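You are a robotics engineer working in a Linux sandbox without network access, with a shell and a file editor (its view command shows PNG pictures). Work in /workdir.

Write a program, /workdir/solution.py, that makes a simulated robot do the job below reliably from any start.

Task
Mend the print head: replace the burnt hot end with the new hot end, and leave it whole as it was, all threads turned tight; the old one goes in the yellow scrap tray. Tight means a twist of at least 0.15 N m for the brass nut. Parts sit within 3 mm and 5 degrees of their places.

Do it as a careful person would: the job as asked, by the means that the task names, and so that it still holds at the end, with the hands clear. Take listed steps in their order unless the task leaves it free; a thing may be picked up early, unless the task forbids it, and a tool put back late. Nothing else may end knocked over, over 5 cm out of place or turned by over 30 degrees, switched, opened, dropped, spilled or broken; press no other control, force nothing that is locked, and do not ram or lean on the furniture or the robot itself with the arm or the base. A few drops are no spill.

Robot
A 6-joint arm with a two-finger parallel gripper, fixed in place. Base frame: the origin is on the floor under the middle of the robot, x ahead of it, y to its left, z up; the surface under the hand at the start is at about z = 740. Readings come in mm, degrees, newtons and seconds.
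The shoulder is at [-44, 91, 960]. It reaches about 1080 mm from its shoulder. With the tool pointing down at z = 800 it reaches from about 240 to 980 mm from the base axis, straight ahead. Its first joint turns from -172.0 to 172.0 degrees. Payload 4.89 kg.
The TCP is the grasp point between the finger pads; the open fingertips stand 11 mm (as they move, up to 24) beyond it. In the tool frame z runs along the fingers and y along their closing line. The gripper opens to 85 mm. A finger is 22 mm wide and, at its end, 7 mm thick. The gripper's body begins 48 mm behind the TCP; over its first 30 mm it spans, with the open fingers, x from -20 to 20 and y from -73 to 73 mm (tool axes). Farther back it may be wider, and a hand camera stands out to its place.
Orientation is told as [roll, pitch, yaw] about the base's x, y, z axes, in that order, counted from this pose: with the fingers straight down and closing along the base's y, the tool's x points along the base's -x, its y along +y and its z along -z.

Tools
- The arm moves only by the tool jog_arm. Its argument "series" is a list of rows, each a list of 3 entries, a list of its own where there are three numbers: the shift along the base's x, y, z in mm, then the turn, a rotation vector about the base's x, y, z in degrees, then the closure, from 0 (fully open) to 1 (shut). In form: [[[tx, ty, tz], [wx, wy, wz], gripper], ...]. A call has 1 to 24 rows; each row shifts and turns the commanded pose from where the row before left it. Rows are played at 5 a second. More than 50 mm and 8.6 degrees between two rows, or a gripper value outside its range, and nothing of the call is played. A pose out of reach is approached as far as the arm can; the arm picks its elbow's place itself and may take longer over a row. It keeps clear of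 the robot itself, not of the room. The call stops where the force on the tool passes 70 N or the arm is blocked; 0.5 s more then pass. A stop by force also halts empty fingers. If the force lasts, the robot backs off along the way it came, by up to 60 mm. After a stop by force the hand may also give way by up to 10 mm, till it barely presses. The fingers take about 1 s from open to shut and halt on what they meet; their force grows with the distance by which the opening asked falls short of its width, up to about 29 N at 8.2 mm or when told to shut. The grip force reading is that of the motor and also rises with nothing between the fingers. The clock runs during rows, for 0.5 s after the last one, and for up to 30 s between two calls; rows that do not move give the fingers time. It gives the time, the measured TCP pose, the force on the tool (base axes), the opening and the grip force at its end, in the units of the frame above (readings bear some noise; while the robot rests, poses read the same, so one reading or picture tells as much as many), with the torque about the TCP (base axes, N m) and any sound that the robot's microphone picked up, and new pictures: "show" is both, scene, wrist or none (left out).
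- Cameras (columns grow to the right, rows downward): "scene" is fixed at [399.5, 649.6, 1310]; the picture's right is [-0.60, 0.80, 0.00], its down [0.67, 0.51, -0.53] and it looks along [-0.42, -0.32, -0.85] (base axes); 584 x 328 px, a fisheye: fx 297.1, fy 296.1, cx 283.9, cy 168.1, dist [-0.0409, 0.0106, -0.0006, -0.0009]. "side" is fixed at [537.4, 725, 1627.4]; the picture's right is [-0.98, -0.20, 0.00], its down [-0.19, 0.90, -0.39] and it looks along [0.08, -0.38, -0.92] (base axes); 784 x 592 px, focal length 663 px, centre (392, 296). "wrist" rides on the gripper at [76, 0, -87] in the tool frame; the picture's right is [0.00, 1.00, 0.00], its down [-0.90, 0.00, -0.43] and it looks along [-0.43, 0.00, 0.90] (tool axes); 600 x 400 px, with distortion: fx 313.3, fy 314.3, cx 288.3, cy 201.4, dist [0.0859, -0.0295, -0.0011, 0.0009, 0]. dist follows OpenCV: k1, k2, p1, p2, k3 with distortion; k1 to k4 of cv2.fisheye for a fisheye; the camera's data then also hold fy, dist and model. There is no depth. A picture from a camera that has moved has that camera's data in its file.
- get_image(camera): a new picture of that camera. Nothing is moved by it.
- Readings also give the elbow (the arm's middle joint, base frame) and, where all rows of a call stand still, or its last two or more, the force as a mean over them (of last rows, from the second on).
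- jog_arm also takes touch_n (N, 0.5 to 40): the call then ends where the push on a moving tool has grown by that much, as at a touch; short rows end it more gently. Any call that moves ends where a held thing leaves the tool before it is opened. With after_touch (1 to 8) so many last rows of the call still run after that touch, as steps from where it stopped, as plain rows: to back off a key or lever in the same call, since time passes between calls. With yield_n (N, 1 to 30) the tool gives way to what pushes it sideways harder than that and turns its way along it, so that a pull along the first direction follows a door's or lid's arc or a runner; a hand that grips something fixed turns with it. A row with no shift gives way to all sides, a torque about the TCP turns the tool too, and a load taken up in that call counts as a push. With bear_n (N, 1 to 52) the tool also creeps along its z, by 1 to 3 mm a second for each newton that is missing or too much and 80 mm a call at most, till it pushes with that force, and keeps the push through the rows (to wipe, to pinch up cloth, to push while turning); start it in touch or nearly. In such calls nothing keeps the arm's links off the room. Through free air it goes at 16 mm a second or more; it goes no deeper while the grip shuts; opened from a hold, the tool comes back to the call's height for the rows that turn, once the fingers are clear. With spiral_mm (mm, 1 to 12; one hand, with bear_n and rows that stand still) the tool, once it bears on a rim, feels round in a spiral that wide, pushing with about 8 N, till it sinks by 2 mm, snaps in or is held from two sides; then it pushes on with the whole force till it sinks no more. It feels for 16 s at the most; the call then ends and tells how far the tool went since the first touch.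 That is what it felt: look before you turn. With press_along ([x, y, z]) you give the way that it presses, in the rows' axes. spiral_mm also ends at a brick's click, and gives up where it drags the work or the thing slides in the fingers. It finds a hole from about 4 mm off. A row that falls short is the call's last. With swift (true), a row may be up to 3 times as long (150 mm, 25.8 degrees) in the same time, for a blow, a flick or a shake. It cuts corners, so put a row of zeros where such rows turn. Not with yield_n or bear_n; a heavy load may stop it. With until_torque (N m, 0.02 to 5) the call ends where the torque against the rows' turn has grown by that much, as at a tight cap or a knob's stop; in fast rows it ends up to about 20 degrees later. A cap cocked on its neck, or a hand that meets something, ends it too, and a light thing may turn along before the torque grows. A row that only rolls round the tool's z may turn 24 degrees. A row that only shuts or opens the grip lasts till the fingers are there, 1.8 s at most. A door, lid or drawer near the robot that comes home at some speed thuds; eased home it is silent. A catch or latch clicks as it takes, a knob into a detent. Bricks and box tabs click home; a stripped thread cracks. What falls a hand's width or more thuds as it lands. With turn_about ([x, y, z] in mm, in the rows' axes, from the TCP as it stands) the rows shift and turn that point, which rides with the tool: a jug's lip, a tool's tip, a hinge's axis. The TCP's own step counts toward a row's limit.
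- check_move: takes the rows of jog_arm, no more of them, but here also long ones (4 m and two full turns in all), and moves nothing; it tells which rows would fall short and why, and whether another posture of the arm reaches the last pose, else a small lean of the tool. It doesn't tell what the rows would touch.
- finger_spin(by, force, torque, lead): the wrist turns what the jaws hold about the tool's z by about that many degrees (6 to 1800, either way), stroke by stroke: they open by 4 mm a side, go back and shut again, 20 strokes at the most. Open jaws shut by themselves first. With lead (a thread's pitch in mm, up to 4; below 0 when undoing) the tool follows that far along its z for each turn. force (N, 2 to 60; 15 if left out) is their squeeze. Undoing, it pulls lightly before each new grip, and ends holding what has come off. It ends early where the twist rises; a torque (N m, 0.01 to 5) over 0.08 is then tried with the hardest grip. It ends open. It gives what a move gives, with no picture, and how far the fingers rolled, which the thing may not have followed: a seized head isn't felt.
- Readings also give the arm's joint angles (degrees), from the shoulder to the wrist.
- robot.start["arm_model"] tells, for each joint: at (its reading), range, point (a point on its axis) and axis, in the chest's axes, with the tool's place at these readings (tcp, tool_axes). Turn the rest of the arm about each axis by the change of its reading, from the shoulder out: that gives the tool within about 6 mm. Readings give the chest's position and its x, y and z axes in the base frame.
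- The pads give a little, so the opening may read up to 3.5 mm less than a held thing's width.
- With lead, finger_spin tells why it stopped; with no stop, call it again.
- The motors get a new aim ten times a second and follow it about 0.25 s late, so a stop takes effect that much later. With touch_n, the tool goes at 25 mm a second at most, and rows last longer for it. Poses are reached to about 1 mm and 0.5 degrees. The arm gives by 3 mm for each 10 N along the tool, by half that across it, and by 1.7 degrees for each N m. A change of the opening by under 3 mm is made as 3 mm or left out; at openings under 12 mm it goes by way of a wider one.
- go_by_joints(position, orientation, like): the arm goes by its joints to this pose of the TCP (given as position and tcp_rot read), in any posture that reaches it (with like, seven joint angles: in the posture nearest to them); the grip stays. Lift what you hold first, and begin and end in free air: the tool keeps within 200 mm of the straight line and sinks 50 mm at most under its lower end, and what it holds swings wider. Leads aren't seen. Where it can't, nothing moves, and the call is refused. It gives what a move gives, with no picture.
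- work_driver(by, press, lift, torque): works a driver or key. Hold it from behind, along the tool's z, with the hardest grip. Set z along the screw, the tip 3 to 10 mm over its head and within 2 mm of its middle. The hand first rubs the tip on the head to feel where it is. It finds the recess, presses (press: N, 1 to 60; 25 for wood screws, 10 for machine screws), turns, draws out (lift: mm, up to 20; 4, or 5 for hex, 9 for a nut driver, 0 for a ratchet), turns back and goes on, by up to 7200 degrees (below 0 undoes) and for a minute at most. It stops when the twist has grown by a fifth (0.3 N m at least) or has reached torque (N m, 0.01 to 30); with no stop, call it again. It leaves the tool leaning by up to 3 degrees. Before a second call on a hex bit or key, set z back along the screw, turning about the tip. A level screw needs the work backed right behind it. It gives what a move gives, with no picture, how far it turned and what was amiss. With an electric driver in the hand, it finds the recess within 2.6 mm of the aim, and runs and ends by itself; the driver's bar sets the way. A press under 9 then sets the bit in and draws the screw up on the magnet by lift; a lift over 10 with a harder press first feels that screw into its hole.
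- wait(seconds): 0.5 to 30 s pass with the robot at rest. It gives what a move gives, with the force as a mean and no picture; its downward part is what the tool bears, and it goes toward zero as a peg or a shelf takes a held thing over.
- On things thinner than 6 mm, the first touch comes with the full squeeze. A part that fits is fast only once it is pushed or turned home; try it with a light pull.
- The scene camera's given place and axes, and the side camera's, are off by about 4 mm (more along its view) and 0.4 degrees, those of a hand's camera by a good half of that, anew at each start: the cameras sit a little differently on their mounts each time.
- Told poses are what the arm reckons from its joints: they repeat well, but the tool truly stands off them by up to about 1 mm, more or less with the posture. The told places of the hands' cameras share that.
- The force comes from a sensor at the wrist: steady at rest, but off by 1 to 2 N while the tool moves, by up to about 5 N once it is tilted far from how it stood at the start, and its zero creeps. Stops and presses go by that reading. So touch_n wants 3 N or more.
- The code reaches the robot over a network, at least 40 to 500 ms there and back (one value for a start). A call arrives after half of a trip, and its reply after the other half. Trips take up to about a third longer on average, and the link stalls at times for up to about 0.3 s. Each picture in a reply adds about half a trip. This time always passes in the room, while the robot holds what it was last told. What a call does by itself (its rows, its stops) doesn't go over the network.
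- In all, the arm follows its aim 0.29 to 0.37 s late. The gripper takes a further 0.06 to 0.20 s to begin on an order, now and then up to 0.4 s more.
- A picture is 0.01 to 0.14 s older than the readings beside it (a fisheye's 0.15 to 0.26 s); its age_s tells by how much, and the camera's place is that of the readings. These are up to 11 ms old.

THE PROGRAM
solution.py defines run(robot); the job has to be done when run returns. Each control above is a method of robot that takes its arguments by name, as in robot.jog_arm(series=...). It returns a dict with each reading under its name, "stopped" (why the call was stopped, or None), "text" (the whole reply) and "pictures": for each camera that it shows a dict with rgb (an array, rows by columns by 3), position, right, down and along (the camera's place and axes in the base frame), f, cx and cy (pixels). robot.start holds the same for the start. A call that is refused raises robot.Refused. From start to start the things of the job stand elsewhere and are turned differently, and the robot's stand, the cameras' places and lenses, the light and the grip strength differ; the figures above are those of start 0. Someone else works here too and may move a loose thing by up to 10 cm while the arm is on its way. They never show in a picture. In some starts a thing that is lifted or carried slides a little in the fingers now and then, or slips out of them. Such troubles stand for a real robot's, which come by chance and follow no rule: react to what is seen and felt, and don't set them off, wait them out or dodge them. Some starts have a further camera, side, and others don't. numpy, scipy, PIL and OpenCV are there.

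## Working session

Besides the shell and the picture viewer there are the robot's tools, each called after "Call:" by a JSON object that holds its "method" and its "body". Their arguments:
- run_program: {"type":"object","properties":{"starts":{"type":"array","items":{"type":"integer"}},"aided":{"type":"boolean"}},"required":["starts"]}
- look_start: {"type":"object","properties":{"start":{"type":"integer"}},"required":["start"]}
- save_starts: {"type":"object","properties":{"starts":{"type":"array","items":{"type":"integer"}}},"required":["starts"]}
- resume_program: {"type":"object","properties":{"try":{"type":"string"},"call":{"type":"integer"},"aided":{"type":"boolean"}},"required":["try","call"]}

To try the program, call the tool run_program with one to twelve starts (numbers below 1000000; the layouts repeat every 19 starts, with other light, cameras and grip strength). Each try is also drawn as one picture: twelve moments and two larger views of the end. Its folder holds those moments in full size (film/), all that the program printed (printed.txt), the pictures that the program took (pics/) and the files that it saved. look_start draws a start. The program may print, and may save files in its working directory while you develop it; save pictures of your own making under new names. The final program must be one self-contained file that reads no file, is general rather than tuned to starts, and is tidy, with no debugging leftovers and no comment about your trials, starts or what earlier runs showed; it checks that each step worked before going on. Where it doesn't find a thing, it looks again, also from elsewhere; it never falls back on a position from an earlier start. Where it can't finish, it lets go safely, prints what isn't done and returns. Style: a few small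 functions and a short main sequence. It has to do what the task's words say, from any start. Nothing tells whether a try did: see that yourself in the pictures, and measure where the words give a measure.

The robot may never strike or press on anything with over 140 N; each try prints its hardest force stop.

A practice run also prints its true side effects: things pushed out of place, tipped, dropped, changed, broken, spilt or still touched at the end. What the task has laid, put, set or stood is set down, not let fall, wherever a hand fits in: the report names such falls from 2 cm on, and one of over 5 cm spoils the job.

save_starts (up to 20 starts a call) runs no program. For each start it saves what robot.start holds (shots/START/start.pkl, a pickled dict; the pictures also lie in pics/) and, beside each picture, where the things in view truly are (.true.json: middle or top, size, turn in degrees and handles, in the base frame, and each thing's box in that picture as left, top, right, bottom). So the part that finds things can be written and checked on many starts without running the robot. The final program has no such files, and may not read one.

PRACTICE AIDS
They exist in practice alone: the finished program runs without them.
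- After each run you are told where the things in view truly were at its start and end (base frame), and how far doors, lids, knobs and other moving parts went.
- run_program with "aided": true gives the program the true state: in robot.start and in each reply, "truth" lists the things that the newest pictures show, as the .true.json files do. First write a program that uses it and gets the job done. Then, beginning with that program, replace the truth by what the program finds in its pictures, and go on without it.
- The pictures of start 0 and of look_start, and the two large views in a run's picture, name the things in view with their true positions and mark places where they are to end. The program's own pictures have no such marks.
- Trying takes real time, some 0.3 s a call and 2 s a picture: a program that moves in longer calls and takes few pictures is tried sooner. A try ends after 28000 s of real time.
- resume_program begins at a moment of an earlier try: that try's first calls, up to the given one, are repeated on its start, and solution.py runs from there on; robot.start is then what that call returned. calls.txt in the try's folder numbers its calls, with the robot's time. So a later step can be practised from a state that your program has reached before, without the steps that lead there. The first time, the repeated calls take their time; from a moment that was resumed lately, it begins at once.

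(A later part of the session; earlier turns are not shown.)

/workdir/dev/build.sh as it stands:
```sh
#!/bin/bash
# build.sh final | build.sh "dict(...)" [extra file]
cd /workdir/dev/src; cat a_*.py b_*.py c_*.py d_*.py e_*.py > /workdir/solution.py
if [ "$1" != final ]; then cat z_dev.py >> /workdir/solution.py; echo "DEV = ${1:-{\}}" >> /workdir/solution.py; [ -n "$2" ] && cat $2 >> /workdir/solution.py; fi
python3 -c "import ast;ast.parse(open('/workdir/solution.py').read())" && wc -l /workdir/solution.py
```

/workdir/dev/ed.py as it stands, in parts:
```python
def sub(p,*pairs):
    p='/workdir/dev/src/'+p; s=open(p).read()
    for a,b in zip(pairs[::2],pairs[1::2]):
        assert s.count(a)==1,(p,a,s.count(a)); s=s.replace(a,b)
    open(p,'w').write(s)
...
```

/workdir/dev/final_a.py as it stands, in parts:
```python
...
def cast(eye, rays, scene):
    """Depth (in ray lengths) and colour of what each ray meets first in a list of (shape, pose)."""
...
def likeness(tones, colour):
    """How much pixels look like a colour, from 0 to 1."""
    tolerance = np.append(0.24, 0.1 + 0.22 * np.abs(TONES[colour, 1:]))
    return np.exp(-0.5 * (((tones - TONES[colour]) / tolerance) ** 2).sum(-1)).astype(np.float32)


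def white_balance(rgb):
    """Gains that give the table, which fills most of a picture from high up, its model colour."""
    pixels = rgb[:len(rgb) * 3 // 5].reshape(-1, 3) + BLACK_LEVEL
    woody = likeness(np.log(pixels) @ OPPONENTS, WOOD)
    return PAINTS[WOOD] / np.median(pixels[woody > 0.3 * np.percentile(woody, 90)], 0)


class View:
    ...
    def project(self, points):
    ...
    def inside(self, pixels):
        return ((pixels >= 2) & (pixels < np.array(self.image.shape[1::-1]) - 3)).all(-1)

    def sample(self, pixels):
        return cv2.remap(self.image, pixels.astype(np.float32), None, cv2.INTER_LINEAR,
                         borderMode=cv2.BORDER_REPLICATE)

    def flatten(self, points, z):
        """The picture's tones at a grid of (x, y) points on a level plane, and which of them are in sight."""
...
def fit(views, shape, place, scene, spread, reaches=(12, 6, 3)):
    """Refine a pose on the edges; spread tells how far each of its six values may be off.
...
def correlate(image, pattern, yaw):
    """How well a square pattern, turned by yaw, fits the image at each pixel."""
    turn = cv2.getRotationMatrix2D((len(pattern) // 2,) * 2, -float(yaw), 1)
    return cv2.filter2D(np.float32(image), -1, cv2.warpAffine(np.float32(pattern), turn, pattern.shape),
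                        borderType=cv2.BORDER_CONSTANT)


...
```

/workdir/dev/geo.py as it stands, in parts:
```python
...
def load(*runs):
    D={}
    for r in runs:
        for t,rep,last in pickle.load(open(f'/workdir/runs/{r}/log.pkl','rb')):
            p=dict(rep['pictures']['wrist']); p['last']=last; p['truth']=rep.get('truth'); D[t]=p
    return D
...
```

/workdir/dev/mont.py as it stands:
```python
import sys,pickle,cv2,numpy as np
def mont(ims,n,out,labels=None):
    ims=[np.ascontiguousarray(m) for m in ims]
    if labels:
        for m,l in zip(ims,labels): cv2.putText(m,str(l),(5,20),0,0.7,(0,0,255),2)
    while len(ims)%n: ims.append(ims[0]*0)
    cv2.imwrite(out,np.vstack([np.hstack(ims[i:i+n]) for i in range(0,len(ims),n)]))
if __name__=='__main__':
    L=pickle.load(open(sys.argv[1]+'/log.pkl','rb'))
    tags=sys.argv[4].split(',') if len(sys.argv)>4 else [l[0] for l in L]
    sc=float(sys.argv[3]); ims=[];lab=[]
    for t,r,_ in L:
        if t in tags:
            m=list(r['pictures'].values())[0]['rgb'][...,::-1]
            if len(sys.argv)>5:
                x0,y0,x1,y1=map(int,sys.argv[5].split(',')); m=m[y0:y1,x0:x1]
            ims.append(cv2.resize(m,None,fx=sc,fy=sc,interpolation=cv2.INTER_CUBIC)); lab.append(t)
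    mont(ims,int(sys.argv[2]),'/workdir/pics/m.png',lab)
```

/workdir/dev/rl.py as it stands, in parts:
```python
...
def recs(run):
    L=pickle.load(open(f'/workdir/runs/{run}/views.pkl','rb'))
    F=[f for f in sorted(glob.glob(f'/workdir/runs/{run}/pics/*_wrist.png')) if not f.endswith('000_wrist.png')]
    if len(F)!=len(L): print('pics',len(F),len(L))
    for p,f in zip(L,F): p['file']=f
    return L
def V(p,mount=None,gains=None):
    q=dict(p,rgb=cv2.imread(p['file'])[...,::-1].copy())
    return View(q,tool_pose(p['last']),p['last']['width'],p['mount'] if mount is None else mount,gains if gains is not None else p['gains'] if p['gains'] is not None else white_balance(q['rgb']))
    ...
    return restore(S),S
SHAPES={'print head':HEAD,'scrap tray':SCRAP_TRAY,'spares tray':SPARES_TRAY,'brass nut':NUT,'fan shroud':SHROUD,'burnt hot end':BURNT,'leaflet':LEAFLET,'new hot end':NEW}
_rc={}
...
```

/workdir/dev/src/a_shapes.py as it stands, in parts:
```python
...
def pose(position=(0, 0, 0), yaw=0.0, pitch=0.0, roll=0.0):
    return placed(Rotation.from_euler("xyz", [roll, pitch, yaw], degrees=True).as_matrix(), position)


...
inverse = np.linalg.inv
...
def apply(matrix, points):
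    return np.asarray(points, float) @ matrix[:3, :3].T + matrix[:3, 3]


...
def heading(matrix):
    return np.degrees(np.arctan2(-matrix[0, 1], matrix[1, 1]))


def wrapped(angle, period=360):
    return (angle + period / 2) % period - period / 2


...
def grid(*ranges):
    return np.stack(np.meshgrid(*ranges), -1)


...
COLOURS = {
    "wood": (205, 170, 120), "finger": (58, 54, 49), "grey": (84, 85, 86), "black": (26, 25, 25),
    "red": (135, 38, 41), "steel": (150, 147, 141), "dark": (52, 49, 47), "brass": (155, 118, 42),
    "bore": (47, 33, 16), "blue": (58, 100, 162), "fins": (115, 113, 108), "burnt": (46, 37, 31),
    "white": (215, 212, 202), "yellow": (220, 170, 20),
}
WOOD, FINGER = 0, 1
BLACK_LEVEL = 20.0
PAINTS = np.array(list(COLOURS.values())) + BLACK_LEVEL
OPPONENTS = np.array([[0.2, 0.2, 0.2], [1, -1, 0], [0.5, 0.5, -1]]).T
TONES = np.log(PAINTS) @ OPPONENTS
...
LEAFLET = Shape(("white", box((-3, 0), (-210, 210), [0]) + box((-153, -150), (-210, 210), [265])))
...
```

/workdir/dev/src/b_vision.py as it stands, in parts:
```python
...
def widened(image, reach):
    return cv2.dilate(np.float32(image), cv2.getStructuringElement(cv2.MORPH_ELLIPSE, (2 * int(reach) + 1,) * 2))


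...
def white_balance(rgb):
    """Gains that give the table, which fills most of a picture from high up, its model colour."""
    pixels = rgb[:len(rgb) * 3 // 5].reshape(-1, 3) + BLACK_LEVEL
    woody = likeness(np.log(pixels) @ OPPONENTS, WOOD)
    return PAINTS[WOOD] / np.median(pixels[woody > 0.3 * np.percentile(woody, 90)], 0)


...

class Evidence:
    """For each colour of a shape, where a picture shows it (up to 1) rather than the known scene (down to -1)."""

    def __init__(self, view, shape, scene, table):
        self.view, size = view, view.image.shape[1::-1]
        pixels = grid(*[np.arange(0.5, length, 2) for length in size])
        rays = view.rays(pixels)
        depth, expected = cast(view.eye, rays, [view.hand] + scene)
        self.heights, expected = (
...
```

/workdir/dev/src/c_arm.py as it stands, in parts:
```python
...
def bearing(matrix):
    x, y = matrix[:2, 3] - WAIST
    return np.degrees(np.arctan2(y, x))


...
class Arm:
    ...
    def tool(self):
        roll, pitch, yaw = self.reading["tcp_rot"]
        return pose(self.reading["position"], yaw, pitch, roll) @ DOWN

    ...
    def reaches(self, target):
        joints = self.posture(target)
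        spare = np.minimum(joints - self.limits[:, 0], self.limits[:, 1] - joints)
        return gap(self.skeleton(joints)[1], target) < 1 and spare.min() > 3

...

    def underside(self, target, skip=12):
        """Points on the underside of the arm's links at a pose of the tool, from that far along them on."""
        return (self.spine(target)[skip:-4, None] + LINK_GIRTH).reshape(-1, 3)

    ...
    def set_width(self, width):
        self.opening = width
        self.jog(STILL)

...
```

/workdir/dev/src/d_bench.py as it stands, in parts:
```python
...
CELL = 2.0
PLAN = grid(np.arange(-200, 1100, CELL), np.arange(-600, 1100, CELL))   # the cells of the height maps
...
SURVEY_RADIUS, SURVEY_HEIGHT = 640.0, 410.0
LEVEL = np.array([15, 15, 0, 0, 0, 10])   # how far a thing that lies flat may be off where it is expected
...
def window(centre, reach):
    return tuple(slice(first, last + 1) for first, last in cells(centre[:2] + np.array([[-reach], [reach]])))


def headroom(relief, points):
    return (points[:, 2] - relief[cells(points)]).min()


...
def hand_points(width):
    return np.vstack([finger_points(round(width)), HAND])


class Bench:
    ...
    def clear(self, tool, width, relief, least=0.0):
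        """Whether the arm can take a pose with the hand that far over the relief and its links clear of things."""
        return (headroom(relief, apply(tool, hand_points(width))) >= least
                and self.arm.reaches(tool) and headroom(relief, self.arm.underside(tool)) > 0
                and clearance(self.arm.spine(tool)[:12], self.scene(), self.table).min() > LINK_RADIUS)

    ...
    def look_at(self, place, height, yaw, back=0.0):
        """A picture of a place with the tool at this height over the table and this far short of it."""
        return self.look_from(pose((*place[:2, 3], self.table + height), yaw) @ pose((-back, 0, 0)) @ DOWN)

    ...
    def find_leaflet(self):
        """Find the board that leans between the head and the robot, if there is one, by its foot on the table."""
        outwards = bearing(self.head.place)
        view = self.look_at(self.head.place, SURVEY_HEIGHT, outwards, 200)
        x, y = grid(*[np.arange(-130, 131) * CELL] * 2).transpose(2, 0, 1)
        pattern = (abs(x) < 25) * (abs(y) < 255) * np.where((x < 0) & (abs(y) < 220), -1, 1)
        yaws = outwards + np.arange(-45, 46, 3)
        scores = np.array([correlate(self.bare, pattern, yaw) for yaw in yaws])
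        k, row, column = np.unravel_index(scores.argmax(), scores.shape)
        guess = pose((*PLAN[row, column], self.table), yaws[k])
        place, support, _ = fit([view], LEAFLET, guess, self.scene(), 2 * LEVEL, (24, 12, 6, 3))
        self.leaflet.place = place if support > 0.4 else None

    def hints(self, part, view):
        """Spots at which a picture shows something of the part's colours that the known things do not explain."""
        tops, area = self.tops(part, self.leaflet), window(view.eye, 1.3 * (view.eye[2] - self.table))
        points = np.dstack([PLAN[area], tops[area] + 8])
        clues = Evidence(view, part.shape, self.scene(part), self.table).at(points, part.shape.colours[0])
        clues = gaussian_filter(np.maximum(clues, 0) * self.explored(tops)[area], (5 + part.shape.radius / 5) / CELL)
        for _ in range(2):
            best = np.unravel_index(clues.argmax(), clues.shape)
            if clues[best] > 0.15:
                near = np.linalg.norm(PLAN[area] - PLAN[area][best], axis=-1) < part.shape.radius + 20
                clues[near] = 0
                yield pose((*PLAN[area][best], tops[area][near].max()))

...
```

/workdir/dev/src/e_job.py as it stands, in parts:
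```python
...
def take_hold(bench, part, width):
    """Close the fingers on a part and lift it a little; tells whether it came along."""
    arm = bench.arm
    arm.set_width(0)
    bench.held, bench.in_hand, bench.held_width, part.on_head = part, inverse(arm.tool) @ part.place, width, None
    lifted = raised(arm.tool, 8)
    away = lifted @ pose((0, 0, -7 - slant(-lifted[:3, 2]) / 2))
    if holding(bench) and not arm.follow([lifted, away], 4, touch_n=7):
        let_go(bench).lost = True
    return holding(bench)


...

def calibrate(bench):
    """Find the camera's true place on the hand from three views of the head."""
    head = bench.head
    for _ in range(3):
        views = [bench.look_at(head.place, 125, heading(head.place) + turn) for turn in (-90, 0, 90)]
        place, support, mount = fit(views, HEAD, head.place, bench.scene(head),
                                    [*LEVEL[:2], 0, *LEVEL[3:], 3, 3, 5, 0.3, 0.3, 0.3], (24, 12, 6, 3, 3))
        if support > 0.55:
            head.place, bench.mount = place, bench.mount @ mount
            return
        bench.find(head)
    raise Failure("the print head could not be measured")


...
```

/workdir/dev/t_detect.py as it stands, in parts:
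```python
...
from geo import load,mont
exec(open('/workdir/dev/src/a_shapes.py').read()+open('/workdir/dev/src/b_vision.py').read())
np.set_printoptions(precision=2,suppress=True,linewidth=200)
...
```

View /tmp/leaf.png

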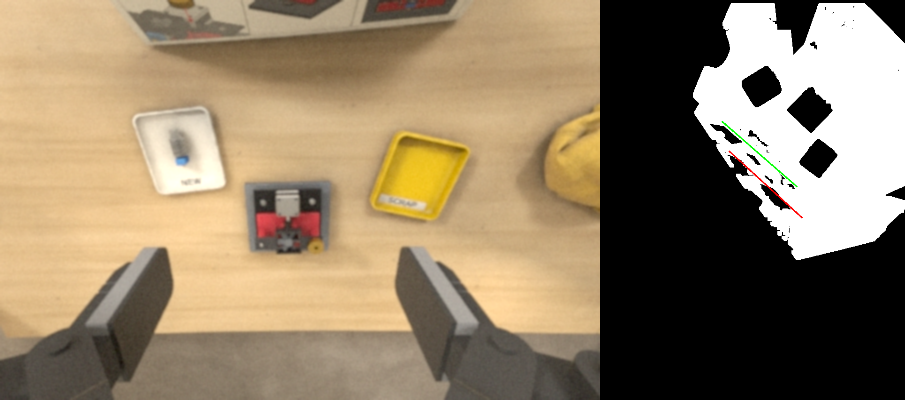

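```bash
cd /workdir/dev; cat > t_leaf2.py <<'E'
from rl import *
run=sys.argv[1]
L=recs(run); out=[]
for q in L[:3]:
    view=V(q); print(q['n'],white_balance(cv2.imread(q['file'])[...,::-1]))
    tones=np.log(view.image)@OPPONENTS
    woody=(np.abs(tones - TONES[WOOD] + (0.1, 0, 0)) < (0.5, 0.09, 0.16)).all(-1)
    raw=cv2.imread(q['file']); m=raw.copy(); m[woody]=m[woody]//2+np.uint8([0,100,0])
    out.append(np.vstack([cv2.resize(x,None,fx=.66,fy=.66) for x in (raw,m)]))
    if q['n']==L[0]['n']:
        for uv in ((300,100),(200,60),(400,50),(300,250),(100,200),(500,200)): print(uv,(tones-TONES[WOOD])[uv[1],uv[0]])
print(TONES[list(COLOURS).index('white')]-TONES[WOOD])
cv2.imwrite('/tmp/leaf.png',np.hstack(out))
E
OMP_NUM_THREADS=1 python3 t_leaf2.py 040_start87
```

```text
4 [1.12 1.1  0.99]
(300, 100) [-0.02 -0.05 -0.11]
(200, 60) [-0.7  -0.05 -0.14]
(400, 50) [-0.03 -0.05 -0.12]
(300, 250) [0.07 0.06 0.13]
(100, 200) [0.03 0.05 0.09]
(500, 200) [-0.23  0.09  1.54]
6 [1.08 1.1  1.03]
9 [1.21 1.22 1.14]
[ 0.14 -0.16 -0.34]
```

View /tmp/leaf.png

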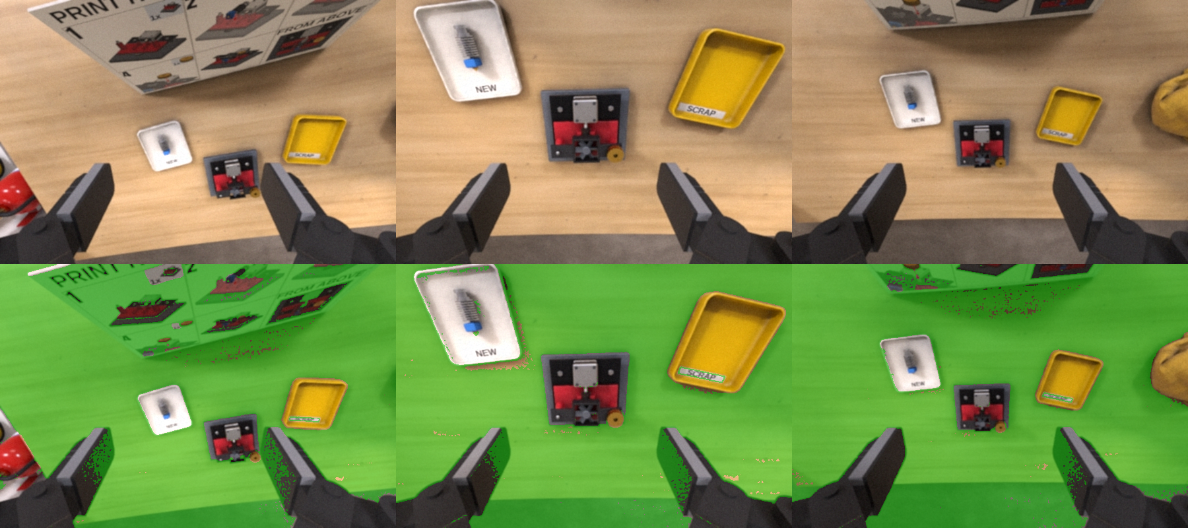

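```bash
cd /workdir/dev; cat > t_wb.py <<'E'
from rl import *
import os
runs=[os.path.basename(os.path.dirname(f)) for f in sorted(glob.glob('/workdir/runs/*/views.pkl'))]
seen={}; D=[]
for run in runs[::-1]:
    s=run.split('start')[-1]
    if s in seen: continue
    try: L=pickle.load(open(f'/workdir/runs/{run}/views.pkl','rb'))
    except Exception: continue
    if len(L)<8 or 'find' not in L[0]['tag'] or 'est' not in L[-1]: continue
    F=[f for f in sorted(glob.glob(f'/workdir/runs/{run}/pics/*_wrist.png')) if not f.endswith('000_wrist.png')]
    if len(F)!=len(L): continue
    for p,f in zip(L,F): p['file']=f
    cal=[p for p in L if 'calibrate' in p['tag']]
    if not cal: continue
    seen[s]=1; est=cal[-1]['est']; head=est['print head']
    scene=[(SHAPES[n],est[n]) for n in ('print head','scrap tray','spares tray')]
    rec=dict(run=run,views=[])
    for p in L[:L.index(cal[0]) if False else [i for i,q in enumerate(L) if q is cal[-1]][0]+1]:
        v=V(p,gains=np.ones(3))
        pts=apply(head,np.dstack([grid(np.arange(-150,120,6.),np.arange(-260,260,6.)),np.zeros((87,45))]).reshape(-1,3))
        px=v.project(pts); ok=v.inside(px); ok[ok]=cast(v.eye,pts[ok]-v.eye,[v.hand]+scene)[1]==WOOD
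        if ok.sum()<100: g=None
        else: g=PAINTS[WOOD]/np.median(v.sample(px[ok][None])[0],0)
        rec['views'].append(dict(tag=p['tag'],file=p['file'],true=g,p=p))
    D.append(rec)
pickle.dump(D,open('wb.pkl','wb')); print(len(D))
E
OMP_NUM_THREADS=1 python3 t_wb.py
cat > t_wb2.py <<'E'
from rl import *
D=pickle.load(open('wb.pkl','rb'))
T=lambda g: np.log(g)@OPPONENTS
rows=[]
for r in D:
    cal=[T(v['true']) for v in r['views'] if 'calibrate' in v['tag'] and v['true'] is not None]; ref=np.mean(cal,0)
    f=r['views'][0]; lf=[v for v in r['views'] if 'leaflet' in v['tag']]
    if not lf: continue
    rd=lambda v: cv2.imread(v['file'])[...,::-1]
    rows.append((r['run'],T(white_balance(rd(f)))-ref,(T(f['true'])-ref) if f['true'] is not None else np.zeros(3),T(white_balance(rd(lf[0])))-ref,T(lf[0]['true'])-ref))
for k,n in enumerate(('first wb','first true','leaf wb','leaf true'),1):
    A=np.array([r[k] for r in rows]); print(n,len(A),A.mean(0),A.std(0),A.min(0),A.max(0))
for r in sorted(rows,key=lambda r:-abs(r[1][2]))[:8]: print(r[0],int(r[0].split('start')[1])%19,*r[1:])
E
OMP_NUM_THREADS=1 python3 t_wb2.py
```

```text
63
first wb 47 [-0.04  0.   -0.01] [0.05 0.01 0.02] [-0.13 -0.01 -0.03] [0.05 0.04 0.07]
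first true 47 [-0.   -0.   -0.01] [0.03 0.01 0.01] [-0.1  -0.01 -0.02] [0.05 0.01 0.02]
leaf wb 47 [-0.04  0.01 -0.01] [0.06 0.01 0.02] [-0.17 -0.01 -0.03] [0.07 0.05 0.06]
leaf true 47 [-0.01 -0.   -0.  ] [0.03 0.01 0.01] [-0.09 -0.01 -0.03] [0.07 0.01 0.02]
040_start87 11 [-0.    0.04  0.07] [-0.07 -0.01 -0.02] [0.06 0.01 0.01] [ 0.02 -0.01 -0.03]
040_start200 10 [-0.02 -0.   -0.03] [ 0.   -0.01 -0.02] [-0.    0.   -0.03] [ 0.02 -0.01 -0.01]
025_start38 0 [-0.1   0.01 -0.03] [-0.02 -0.01 -0.01] [-0.15  0.02 -0.02] [-0.01 -0.   -0.02]
040_start273 7 [-0.08 -0.01 -0.03] [ 0.01 -0.01 -0.02] [-0.06  0.   -0.02] [ 0.   -0.   -0.01]
033_start57 0 [-0.02 -0.01 -0.03] [ 0.05 -0.01  0.  ] [-0.05 -0.01 -0.02] [ 0.04  0.   -0.  ]
033_start66 9 [0.02 0.02 0.03] [-0.    0.    0.01] [0.02 0.02 0.03] [0.   0.   0.01]
040_start230 2 [ 0.05 -0.01 -0.02] [ 0.05 -0.01 -0.02] [-0.02 -0.01 -0.02] [-0.02 -0.01 -0.02]
033_start59 2 [-0.02 -0.01 -0.02] [-0.  0.  0.] [-0.04 -0.   -0.02] [-0.03  0.01  0.01]
```

```bash
cd /workdir/dev; cat > t_wb3.py <<'E'
from rl import *
D=pickle.load(open('wb.pkl','rb'))
T=lambda g: np.log(g)@OPPONENTS
def old(rgb): return white_balance(rgb)
def band(a,b,c=0,d=600):
    def f(rgb):
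        pixels = rgb[a:b,c:d].reshape(-1, 3) + BLACK_LEVEL
        woody = likeness(np.log(pixels) @ OPPONENTS, WOOD)
        return PAINTS[WOOD] / np.median(pixels[woody > 0.3 * np.percentile(woody, 90)], 0)
    return f
def sat(lo,hi):
    def f(rgb):
        pixels = cv2.blur(rgb,(5,5)).reshape(-1, 3) + BLACK_LEVEL
        woody = likeness(np.log(pixels) @ OPPONENTS, WOOD)
        return PAINTS[WOOD] / np.median(pixels[woody > 0.3 * np.percentile(woody, 90)], 0)
    return f
E={'old':old,'all':band(0,400),'120-400':band(120,400),'140-300':band(140,300),'160-400':band(160,400),'100-240':band(100,240)}
R={k:[] for k in E}; R2={k:[] for k in E}
for r in D:
    ref=np.mean([T(v['true']) for v in r['views'] if 'calibrate' in v['tag'] and v['true'] is not None],0)
    rgb=cv2.imread(r['views'][0]['file'])[...,::-1].copy()
    for k,f in E.items(): R[k].append(T(f(rgb))-ref)
for k,A in R.items():
    A=np.array(A); print(k,len(A),A.mean(0),A.std(0),A.min(0),A.max(0))
P=[]
for r in D:
    for v in r['views']:
        t=[t for t in v['p']['truth'] or [] if t['name']=='leaflet']
        if t and v['p']['est']['print head'] is not None:
            t=t[0]; q=inverse(v['p']['est']['print head'])@pose((*t['centre'][:2], 740), t['yaw'] - 90) @ pose((96.5, 0, 0)); P.append((*q[:2,3],heading(q),wrapped(t['yaw']-90-bearing(v['p']['est']['print head'])))); break
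P=np.array(P); print(len(P),P.mean(0),P.min(0),P.max(0))
E
OMP_NUM_THREADS=1 python3 t_wb3.py
```

```text
old 63 [-0.04  0.   -0.01] [0.05 0.01 0.01] [-0.15 -0.01 -0.03] [0.05 0.04 0.07]
all 63 [-0.06  0.01  0.  ] [0.05 0.01 0.02] [-0.16 -0.01 -0.03] [0.03 0.04 0.05]
120-400 63 [-0.08  0.    0.  ] [0.05 0.01 0.02] [-0.22 -0.02 -0.05] [0.02 0.03 0.07]
140-300 63 [-0.07  0.   -0.01] [0.05 0.01 0.01] [-0.23 -0.01 -0.05] [0.03 0.02 0.02]
160-400 63 [-0.09  0.   -0.  ] [0.05 0.01 0.02] [-0.25 -0.02 -0.05] [0.01 0.03 0.05]
100-240 63 [-0.04  0.   -0.01] [0.05 0.01 0.01] [-0.16 -0.01 -0.04] [0.06 0.02 0.01]
63 [-181.59   12.57   -1.89    3.94] [-293.35 -184.99  -41.82  -10.11] [-102.16  162.23   41.31   13.15]
```

```bash
cd /workdir/dev; cat > t_leaf3.py <<'E'
from rl import *
D=pickle.load(open('wb.pkl','rb'))
def wb(rgb):
    pixels = rgb[100:240].reshape(-1, 3) + BLACK_LEVEL
    woody = likeness(np.log(pixels) @ OPPONENTS, WOOD)
    return PAINTS[WOOD] / np.median(pixels[woody > 0.3 * np.percentile(woody, 90)], 0)
def feet(view, table, head):
    outwards=bearing(head)
    area=window(head[:3,3]-200*pose(yaw=outwards)[:3,0],400)
    tones,seen=view.flatten(PLAN[area],table)
    paler=TONES[LEAFLET.colours[0]]-TONES[WOOD]
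    pale=tones@paler/(paler@paler)
    x, y = grid(*[np.arange(-110, 111) * CELL] * 2).transpose(2, 0, 1)
    dx,dy=np.gradient(gaussian_filter(pale,1.5))[::-1]
    o=np.radians(outwards)
    rise=np.clip(-(dx*np.cos(o)+dy*np.sin(o))*8,-1,1)*cv2.erode(np.uint8(seen),np.ones((9,9)))
    pattern=(abs(x)<4)*(abs(y)<210)
    yaws = outwards + np.arange(-45, 46, 1.5)
    scores=np.array([correlate(rise,pattern/pattern.sum(),yaw) for yaw in yaws])
    for _ in range(3):
        k,row,column=np.unravel_index(scores.argmax(), scores.shape)
        yield scores[k,row,column],pose((*PLAN[area][row,column],table),yaws[k])
        g=pose((*PLAN[area][row,column],table),yaws[k])
        scores[:,np.abs((PLAN[area]-g[:2,3])@g[:2,0])<12]=-1
n=0
for r in D:
    lf=[v for v in r['views'] if 'leaflet' in v['tag']]
    if not lf: continue
    p=lf[0]['p']; t=[t for v in r['views'] for t in v['p']['truth'] or [] if t['name']=='leaflet']
    if not t: continue
    t=t[0]; P=pose((*t['centre'][:2], 740), t['yaw'] - 90) @ pose((96.5, 0, 0))
    v=V(p,gains=wb(cv2.imread(r['views'][0]['file'])[...,::-1].copy()))
    scene=[(SHAPES[n],p['est'][n]) for n in ('print head','scrap tray','spares tray')]
    out=[]
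    for s,g in feet(v,740,p['est']['print head']):
        place,support,_=fit([v],LEAFLET,g,scene,2*LEVEL,(24,12,6,3)); e=inverse(P)@place; e0=inverse(P)@g
        out.append(f"{s:.2f} [{e0[0,3]:.0f},{e0[1,3]:.0f}] {support:.2f} ({e[0,3]:.0f},{e[1,3]:.0f},{heading(e):.0f})")
    print(r['run'][4:],' | '.join(out))
E
OMP_NUM_THREADS=1 python3 t_leaf3.py
```

```text
start87 0.94 [-2,-2] 0.78 (-3,-4,-0) | 0.46 [221,-85] 0.10 (222,-119,-3) | 0.37 [-14,-67] 0.59 (-4,-72,-0)
start77777 0.99 [3,-1] 0.83 (3,3,-0) | 0.49 [-120,-95] 0.24 (-120,-86,-1) | 0.49 [-10,-57] 0.31 (-12,-46,-5)
start282 0.98 [3,-5] 0.72 (1,1,0) | 0.75 [-167,162] 0.73 (-170,166,-0) | 0.56 [-85,-114] 0.30 (-88,-114,-1)
start273 0.94 [3,-3] 0.90 (1,-1,-0) | 0.56 [-112,359] 0.22 (-113,374,35) | 0.49 [-103,-22] 0.27 (-104,-22,-1)
start264 0.95 [1,11] 0.72 (0,2,0) | 0.57 [-9,-103] 0.25 (-19,-106,-9) | 0.55 [-85,-178] 0.35 (-85,-157,-0)
start242 0.97 [3,5] 0.81 (2,-5,0) | 0.55 [20,-191] 0.17 (25,-195,-33) | 0.55 [-89,-162] 0.32 (-90,-148,-1)
start234 0.96 [5,1] 0.87 (3,-2,-0) | 0.46 [280,-52] 0.07 (285,-52,8) | 0.41 [-12,-50] 0.17 (-15,-45,-7)
start231 0.97 [6,-6] 0.65 (4,-2,0) | 0.55 [-89,-129] 0.30 (-92,-130,-1) | 0.52 [30,-183] 0.24 (36,-196,-39)
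start230 0.96 [-0,-1] 0.71 (-1,-2,-1) | 0.49 [-40,-11] 0.30 (-33,-30,1) | 0.46 [137,235] 0.22 (153,264,9)
start223 0.97 [2,-5] 0.77 (1,-1,0) | 0.56 [-90,-149] 0.29 (-91,-145,-1) | 0.51 [-29,-5] 0.77 (1,-1,0)
start215 0.94 [2,4] 0.88 (2,-1,-0) | 0.48 [279,-56] 0.18 (281,-61,-0) | 0.41 [-15,-56] 0.20 (-15,-43,-7)
start200 0.99 [4,-6] 0.90 (3,3,-0) | 0.49 [-9,-56] 0.34 (-11,-42,-5) | 0.49 [-114,-86] 0.30 (-116,-84,-2)
start81 1.00 [-3,-2] 0.81 (-4,-9,-0) | 0.42 [-15,-47] 0.65 (-5,-52,-0) | 0.42 [117,217] 0.09 (123,226,2)
start74 0.99 [4,-5] 0.74 (2,-7,-0) | 0.55 [-83,-171] 0.29 (-85,-163,-1) | 0.54 [-95,-388] 0.17 (-83,-393,-25)
start73 0.99 [-0,-5] 0.71 (-2,-0,1) | 0.58 [-88,-120] 0.32 (-89,-115,-0) | 0.53 [-171,154] 0.59 (-173,161,0)
start72 0.99 [6,-1] 0.88 (4,3,1) | 0.54 [-100,-108] 0.24 (-101,-98,-1) | 0.52 [27,193] 0.11 (27,196,40)
start71 0.98 [2,-2] 0.80 (1,-2,-0) | 0.56 [-90,-152] 0.33 (-90,-144,-1) | 0.53 [24,-178] 0.17 (28,-180,-35)
start70 0.99 [4,4] 0.88 (3,-1,-0) | 0.52 [-98,-83] 0.27 (-99,-79,-2) | 0.51 [-29,-11] 0.27 (-19,10,7)
start69 0.99 [-1,-0] 0.80 (-2,-1,-0) | 0.62 [-107,-349] 0.08 (-99,-354,-37) | 0.57 [-87,-126] 0.34 (-89,-122,-2)
start68 0.95 [0,-7] 0.87 (-1,0,-0) | 0.40 [222,-82] 0.12 (215,-65,2) | 0.40 [-13,-75] 0.61 (-2,-68,-0)
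start67 0.95 [2,-11] 0.89 (2,-0,0) | 0.50 [-117,-97] 0.29 (-117,-89,-1) | 0.48 [-36,-8] 0.26 (-36,40,5)
start66 0.95 [-1,-3] 0.86 (-1,1,0) | 0.44 [-48,2] 0.29 (-48,33,-0) | 0.41 [112,227] 0.08 (116,213,5)
start65 0.93 [2,-6] 0.61 (1,4,-0) | 0.56 [-79,-166] 0.26 (-80,-159,-1) | 0.51 [-152,6] 0.20 (-151,23,-1)
start64 0.97 [3,-6] 0.89 (2,-0,-0) | 0.56 [-112,362] 0.16 (-108,373,34) | 0.50 [-33,2] 0.89 (2,-1,-0)
start63 0.99 [0,2] 0.82 (-1,-7,-0) | 0.49 [-17,-60] 0.22 (-17,-48,-7) | 0.48 [279,-50] 0.16 (286,-47,2)
start62 0.98 [-4,10] 0.81 (-4,-1,0) | 0.41 [-15,-67] 0.63 (-4,-67,0) | 0.40 [115,233] 0.09 (121,231,2)
start61 0.99 [2,1] 0.88 (1,-0,0) | 0.49 [-38,3] 0.27 (-33,-3,2) | 0.48 [-10,-47] 0.35 (-12,-33,-4)
start60 0.97 [0,5] 0.84 (-1,-0,0) | 0.59 [-14,-230] 0.20 (-4,-235,-40) | 0.55 [-93,-128] 0.33 (-95,-128,-1)
start59 0.99 [-1,3] 0.89 (-2,-3,-1) | 0.49 [-40,-7] 0.39 (-35,-33,1) | 0.47 [-14,-73] 0.29 (-16,-40,-5)
start58 0.96 [4,-9] 0.86 (3,-1,-1) | 0.52 [-106,-121] 0.33 (-106,-116,-2) | 0.50 [-31,-1] 0.42 (-25,-25,1)
start57 0.99 [7,-3] 0.77 (4,-0,0) | 0.58 [-4,-225] 0.19 (1,-226,-29) | 0.55 [-80,-162] 0.27 (-82,-155,-1)
start49 0.96 [-3,-10] 0.86 (-4,-6,-1) | 0.44 [223,-60] 0.09 (218,-62,-1) | 0.40 [-17,-83] 0.61 (-5,-74,-1)
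start48 0.96 [-0,-5] 0.90 (-1,-2,-0) | 0.50 [-118,-93] 0.28 (-119,-90,-2) | 0.47 [-39,-8] 0.26 (-39,38,5)
start47 0.99 [-4,3] 0.76 (-5,-8,-0) | 0.44 [-15,-76] 0.59 (-5,-72,-0) | 0.44 [-52,0] 0.30 (-51,29,-1)
start46 0.95 [2,4] 0.74 (2,1,0) | 0.55 [-77,-81] 0.29 (-77,-77,-1) | 0.50 [-46,-304] 0.10 (-39,-289,-28)
start45 0.99 [0,-3] 0.86 (-0,1,-0) | 0.55 [-117,369] 0.19 (-112,383,33) | 0.50 [-35,9] 0.86 (-0,1,-0)
start44 0.97 [0,5] 0.85 (-0,1,0) | 0.47 [280,-69] 0.08 (284,-75,8) | 0.43 [146,289] 0.09 (156,299,7)
start43 0.99 [-0,7] 0.83 (-1,-4,-0) | 0.43 [121,224] 0.11 (126,229,2) | 0.41 [-12,-88] 0.59 (-1,-88,-0)
start42 1.00 [0,7] 0.88 (-1,2,0) | 0.49 [-41,3] 0.43 (-34,-24,2) | 0.47 [-12,-46] 0.34 (-14,-31,-4)
start41 0.99 [2,6] 0.76 (-0,-2,-0) | 0.60 [-17,-235] 0.19 (-26,-264,-39) | 0.55 [-93,-131] 0.34 (-95,-127,-1)
start40 0.97 [-0,-4] 0.78 (-1,-1,-0) | 0.49 [-40,-5] 0.39 (-34,-33,1) | 0.44 [-13,-52] 0.29 (-15,-41,-5)
start39 0.98 [2,-5] 0.88 (1,-4,0) | 0.54 [-102,-123] 0.35 (-103,-117,-1) | 0.51 [-32,-3] 0.31 (-17,1,5)
start38 0.96 [-0,-2] 0.77 (-2,1,0) | 0.57 [16,-183] 0.11 (16,-183,-32) | 0.55 [-88,-159] 0.29 (-90,-155,-1)
start7 0.98 [0,-6] 0.87 (-0,-0,-0) | 0.53 [-116,366] 0.18 (-109,379,33) | 0.50 [-36,4] 0.40 (-33,42,-1)
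start2 0.99 [2,2] 0.89 (1,-0,-1) | 0.49 [-37,-8] 0.40 (-31,-28,1) | 0.47 [-10,-44] 0.89 (1,-0,-1)
start11 0.97 [2,5] 0.87 (2,-2,-0) | 0.48 [226,-81] 0.13 (218,-91,2) | 0.39 [-9,-76] 0.60 (2,-72,-0)
start10 0.99 [2,0] 0.90 (1,2,-1) | 0.49 [-119,-90] 0.26 (-121,-84,-2) | 0.47 [-11,-56] 0.32 (-13,-43,-5)
```

```bash
cd /workdir/dev; cat ed.py; cat > /tmp/e1.py <<'E'
exec(open('ed.py').read())
sub('b_vision.py', '''    """Gains that give the table, which fills most of a picture from high up, its model colour."""
    pixels = rgb[:len(rgb) * 3 // 5].reshape(-1, 3) + BLACK_LEVEL''', '''    """Gains that give the table, which fills the middle of a picture from high up, its model colour."""
    pixels = rgb[len(rgb) // 4:len(rgb) * 3 // 5].reshape(-1, 3) + BLACK_LEVEL''')
sub('b_vision.py', '''class Evidence:''', '''def pale_edge(view, points, z, length, outwards):
    """The pose of the best straight edge in a level grid of points behind which, seen from outwards, all is white."""
    tones, seen = view.flatten(points, z)
    paler, cell = TONES[list(COLOURS).index("white")] - TONES[WOOD], points[0, 1, 0] - points[0, 0, 0]
    along_y, along_x = np.gradient(gaussian_filter(tones @ paler / (paler @ paler), 1.5), cell)
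    fall = -16 * (along_x * np.cos(np.radians(outwards)) + along_y * np.sin(np.radians(outwards)))
    fall = np.clip(fall, -1, 1) * (1 - widened(~seen, 4))
    line = np.zeros((int(length / cell) + 1,) * 2)
    line[:, len(line) // 2 - 1:len(line) // 2 + 2] = 1
    yaws = outwards + np.arange(-45, 46, 1.5)
    scores = np.array([correlate(fall, line, yaw) for yaw in yaws])
    k, row, column = np.unravel_index(scores.argmax(), scores.shape)
    return pose((*points[row, column], z), yaws[k])


class Evidence:''')
s=open('src/d_bench.py').read()
a=s.index('        outwards = bearing(self.head.place)\n        view = self.look_at(self.head.place, SURVEY_HEIGHT'); b=s.index('    def hints(')
s=s[:a]+'''        outwards = bearing(self.head.place)
        for back in (200, 280, 140):
            view = self.look_at(self.head.place, SURVEY_HEIGHT, outwards, back)
            guess = pale_edge(view, PLAN[window(view.tool[:3, 3], 400)], self.table, 420, outwards)
            place, support, _ = fit([view], LEAFLET, guess, self.scene(), 2 * LEVEL, (24, 12, 6, 3))
            if support > 0.45:
                self.leaflet.place = place
                return

'''+s[b:]
open('src/d_bench.py','w').write(s)
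sub('d_bench.py', '''        return (headroom(relief, apply(tool, hand_points(width))) >= least
                and self.arm.reaches(tool) and headroom(relief, self.arm.underside(tool)) > 0
''', '''        skip = 8 if self.leaflet.place is None else 12
        return (headroom(relief, apply(tool, hand_points(width))) >= least
                and self.arm.reaches(tool) and headroom(relief, self.arm.underside(tool, skip)) > 0
''')
sub('c_arm.py', 'def underside(self, target, skip=12):', 'def underside(self, target, skip):')
sub('e_job.py', '''    arm.set_width(0)
    bench.held, bench.in_hand''', '''    arm.set_width(0)
    if part is bench.old and not bench.makeshift:   # its block is wider if it has rolled
        width = float(np.clip(arm.width, width, 26))
    bench.held, bench.in_hand''')
E
python3 /tmp/e1.py; cat > t_leaf4.py <<'E'
from rl import *
D=pickle.load(open('wb.pkl','rb')); R=[]
for r in D:
    lf=[v for v in r['views'] if 'leaflet' in v['tag']]
    t=[t for v in r['views'] for t in v['p']['truth'] or [] if t['name']=='leaflet']
    if not lf: continue
    p=lf[0]['p']
    v=V(p,gains=white_balance(cv2.imread(r['views'][0]['file'])[...,::-1].copy()))
    scene=[(SHAPES[n],p['est'][n]) for n in ('print head','scrap tray','spares tray')]
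    t0=time.time(); g=pale_edge(v,PLAN[window(v.tool[:3,3],400)],740,420,bearing(p['est']['print head'])); t0=time.time()-t0
    place,support,_=fit([v],LEAFLET,g,scene,2*LEVEL,(24,12,6,3))
    t=t[0]; P=pose((*t['centre'][:2], 740), t['yaw'] - 90) @ pose((96.5, 0, 0)); e=inverse(P)@place
    R.append((support,e[0,3],e[1,3],heading(e),t0))
R=np.array(R); print(len(R),R.min(0),R.max(0))
E
OMP_NUM_THREADS=1 python3 t_leaf4.py; cat t_first2.py | head -30
```

```text
def sub(p,*pairs):
    p='/workdir/dev/src/'+p; s=open(p).read()
    for a,b in zip(pairs[::2],pairs[1::2]):
        assert s.count(a)==1,(p,a,s.count(a)); s=s.replace(a,b)
    open(p,'w').write(s)
def block(p,a,b,new):
    p='/workdir/dev/src/'+p; s=open(p).read(); i=s.index(a); j=s.index(b,i+1) if b else len(s)
    open(p,'w').write(s[:i]+new+s[j:])
47 [ 0.61 -4.76 -8.73 -0.74  0.77] [0.9  4.33 4.33 0.61 1.11]
import rl
from rl import *
from multiprocessing import Pool
def work(run):
    L=recs(run); out=[]
    for i,p in enumerate(L[:6] if run.endswith('87') else L[:1]):
        v=V(p); B,_=load_state('025_start49','withdraw'); B.table=740
        B.parts=parts()
        for t in B.bases+(B.leaflet,): t.place=None
        Q=[]; j0=vars(rl)['judge']
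        def j(*a,**k): r=j0(*a,**k); Q.append(round(float(r[1]),2)); return r
        vars(rl)['judge']=j
        row=[]
        for t in B.bases: Q.clear(); B.detect(t,v); row.append(sorted(Q)[::-1])
        vars(rl)['judge']=j0; out.append((row[0][:1] or [0],run,i,row))
    return out
runs=[f.split('/')[-2] for f in sorted(glob.glob('/workdir/runs/0[23][0-9]_*/views.pkl')) if f.split('/')[-2][:3] in('023','024','025','033','034')]
with Pool(2) as P: R=sum(P.map(work,runs),[])
R.sort()
for r in R[:12]+R[14::8]: print(*r[1:])
print('max 2nd',max(r[3][0][1] for r in R if len(r[3][0])>1))
```

```bash
cd /workdir/dev; sed -i "s/0\[23\]\[0-9\]_/0[234][0-9]_/; s/in('023','024','025','033','034')/in('025','033','034','040')/; s/L\[:6\] if run.endswith('87') else L\[:1\]/L[:1]/" t_first2.py; OMP_NUM_THREADS=1 timeout 500 python3 t_first2.py; cd ..; dev/mg $(cd runs; ls -d 040_*); dev/ev 040_start282 040_start234 040_start230 040_start264
```

```text
034_start87 0 [[0.31, 0.06, 0.03], [0.49, 0.31, 0.12], [0.63, 0.36, 0.1]]
040_start87 0 [[0.31, 0.05, 0.03], [0.49, 0.3, 0.07], [0.64, 0.36, 0.1]]
033_start65 0 [[0.35, 0.05, 0.0], [0.55, 0.34, 0.11], [0.53, 0.35, 0.08]]
033_start66 0 [[0.35, 0.07, 0.04], [0.37, 0.27, 0.07], [0.71, 0.38, 0.09]]
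033_start68 0 [[0.37, 0.03, 0.01], [0.45, 0.27, 0.07], [0.72, 0.41, 0.07]]
040_start230 0 [[0.37, 0.05, 0.02], [0.39, 0.28, 0.08], [0.67, 0.38, 0.1]]
040_start200 0 [[0.39, 0.06, 0.05], [0.44, 0.22, 0.08], [0.73, 0.39, 0.12]]
040_start234 0 [[0.4, 0.06, 0.02], [0.43, 0.26, 0.09], [0.64, 0.36, 0.09]]
025_start46 0 [[0.41, 0.06, 0.04], [0.48, 0.3, 0.13], [0.57, 0.4, 0.09]]
025_start48 0 [[0.41, 0.05, 0.04], [0.34, 0.19, 0.07], [0.68, 0.37, 0.12]]
040_start77777 0 [[0.41, 0.05, 0.05], [0.52, 0.25, 0.09], [0.66, 0.36, 0.11]]
025_start49 0 [[0.42, 0.01, 0.01], [0.58, 0.32, 0.1], [0.7, 0.43, 0.19]]
025_start44 0 [[0.44, 0.07, 0.02], [0.52, 0.3, 0.11], [0.72, 0.41, 0.11]]
034_start74 0 [[0.47, 0.07, 0.04], [0.52, 0.31, 0.09], [0.69, 0.42, 0.11]]
025_start41 0 [[0.52, 0.05, 0.01], [0.6, 0.34, 0.08], [0.65, 0.39, 0.09]]
034_start71 0 [[0.55, 0.03, 0.01], [0.53, 0.32, 0.08], [0.65, 0.36, 0.07]]
max 2nd 0.08
040_start200 brass 0.42 burnt 0.21 fan 0.40 new 0.22 new0 0.32 print 0.46 scrap 0.34 spares 0.77 searches 0
040_start215 brass 0.60 burnt 0.22 fan 0.47 new 0.26 new0 0.22 print 0.48 scrap 0.45 spares 0.55 searches 0
040_start223 brass 0.57 burnt 0.27 fan 0.52 new 0.22 new0 0.23 print 0.45 scrap 0.49 spares 0.71 searches 0
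040_start230 brass 0.62 burnt 0.24 fan 0.40 new 0.10 new0 0.26 print 0.29 scrap 0.38 spares 0.55 searches 1
040_start231 brass 0.64 burnt 0.25 fan 0.44 new 0.25 new0 0.26 print 0.40 scrap 0.40 spares 0.66 searches 0
040_start234 brass 0.46 burnt 0.15 fan 0.46 new 0.21 new0 0.19 print 0.38 scrap 0.30 spares 0.69 searches 1
040_start242 brass 0.52 burnt 0.25 fan 0.46 new 0.27 new0 0.29 print 0.44 scrap 0.36 spares 0.72 searches 0
040_start264 brass 0.54 burnt 0.25 fan 0.45 new 0.25 new0 0.32 print 0.47 scrap 0.51 spares 0.74 searches 0
040_start273 brass 0.70 fan 0.51 new0 0.31 print 0.42 scrap 0.55 spares 0.77 searches 12
040_start282 brass 0.62 burnt 0.26 fan 0.44 new 0.25 new0 0.21 print 0.23 scrap 0.32 spares 0.67 searches 1
040_start77777 brass 0.58 burnt 0.24 fan 0.44 new 0.16 new0 0.22 print 0.35 scrap 0.35 spares 0.71 searches 4
040_start87 brass 0.39 burnt 0.21 fan 0.27 new 0.18 new0 0.21 print 0.24 scrap 0.42 spares 0.39 searches 5
== 040_start282
110 S 0 shroud (637,543,738|134 t0) q39,39 T -45 t0 err [0,0,-1]
== 040_start234
89 S 0 new (744,304,754|47 t0) q28,28 T 47 t0 err [0,0,0]
== 040_start230
148 S 0 nut (793,222,738|165 t0) q57,57 T -249 t0 err [0,0,-1]
== 040_start264
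```

```bash
cd /workdir; dev/lg 040_start282 94 101 | cut -c1-130; echo; dev/lg 040_start234 72 80 | cut -c1-130; echo;  dev/lg 040_start230 130 139 | cut -c1-130; dev/build.sh
```

```text
94 seated.look PIC
  J print head (514.6,478.6,739.2|57 t0) q 0.53 moved 0.1 true yaw 57 t0 err [-1,-0.6,-0.7]
  J new hot end (514.2,477.8,787.9|58 t1) q 0.31 moved 2.0 true yaw 58 t0 err [-1.9,-1.1,0.8]
95 ra.travel t402 [689.4,556.6,823.8] [-0.2,0.1,41.4] F [-0.8,-0.3,0.4] w 36.4  
96 ra.set_width t403 [689.5,556.6,823.9] [-0.2,0.1,41.4] F [-0.7,-0.2,0.5] w 56.3  
97 seen_at.look PIC
  J fan shroud (686.8,558.5,739.2|-40 t0) q 0.00 moved 3.2 true yaw -45 t0 err [48.8,15.5,-0.3]
98 grab.locate t405 [689.3,556.5,863.9] [-0.2,0.1,41.4] F [-0.1,-0.1,-0.2] w 56.3  
99 locate.set_width t406 [689.3,556.4,863.9] [-0.2,0.1,41.4] F [0,0,0.1] w 85.0  
100 look_at.travel t410 [671.6,540.7,999] [-0.2,0.1,41.4] F [-0.3,0,-0.1] w 85.0  
101 look_at.travel t412 [658.6,529.5,999.4] [-0.2,0.1,41.4] F [-0.2,0.2,0.4] w 85.0  

72 set_down.look PIC
  J burnt hot end (471.7,585,754.7|55 t0) q 0.15 moved 0.1 true yaw 55 t0 err [0.7,0.9,-0.3]
73 look_at.travel t328 [486.3,606.6,829.1] [-0.3,-0.3,54.8] F [0.1,0.4,-0.1] w 29.6  
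74 look_at.travel t330 [459,567.2,830] [0.1,-0.1,54.8] F [0.1,0.1,0.1] w 29.6  
75 look_at.look PIC
  J scrap tray (473.4,587.8,739.5|64 t0) q 0.37 moved 0.3 true yaw 64 t0 err [0.4,-0.2,0]
76 grab.locate t332 [459.1,567.4,870.1] [0.1,0,54.8] F [-0.1,0.5,-0.1] w 29.6  
77 locate.set_width t333 [459.1,567.4,870.1] [0.1,0,54.8] F [-0.3,0.3,-0.1] w 85.2  
78 look_at.travel t336 [458.7,567.6,999.8] [0.1,-0.1,54.8] F [0.1,0.3,-0.2] w 85.2  
79 look_at.travel t342 [696.3,319.1,999.7] [0.2,0.3,27.1] F [-0.3,-0.1,0.1] w 85.2  
80 look_at.travel t344 [716.8,298.1,999.9] [0.2,0.3,24.8] F [-0.1,0.4,0.3] w 85.2  

130 seen_at.look PIC
  J brass nut (821,274,739.2|-68 t0) q 0.63 moved 0.2 true yaw -251 t0 err [-1,0,-0.8]
131 ra.settle t458 [821.3,274.4,805.6] [0,0.1,21.8] F [-0.5,-0.1,0.7] w 38.9  
132 ra.settle t459 [821.5,274.5,806.9] [0,-0.4,22.3] F [-0.4,0.4,0.7] w 38.9  
133 ra.settle t460 [820.4,273.9,805.6] [0,0.1,22.3] F [-0.5,0,0.3] w 38.9  
134 ra.feel t463 [820.5,274.1,766.5] [0,0.1,22.3] F [-0.8,0.3,0.6] w 38.9  
135 seen_at.look PIC
  J brass nut (817.9,273.4,739.2|-68 t0) q 0.01 moved 3.1 true yaw -249 t0 err [23.9,51.4,-0.8]
136 grab.locate t465 [820.5,274,806.7] [0,0.1,22.3] F [-0.5,0.4,0] w 38.9  
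137 locate.set_width t467 [820.6,273.9,806.5] [0,0.1,21.9] F [-0.5,0.1,0.4] w 84.8  
138 look_at.travel t470 [820.4,274,998.8] [0,0.1,21.9] F [-0.6,0,0] w 84.8  
139 look_at.travel t472 [783.7,259.9,999.7] [0,0,20] F [-0.3,0.3,0.4] w 84.8  
1505 /workdir/solution.py
```

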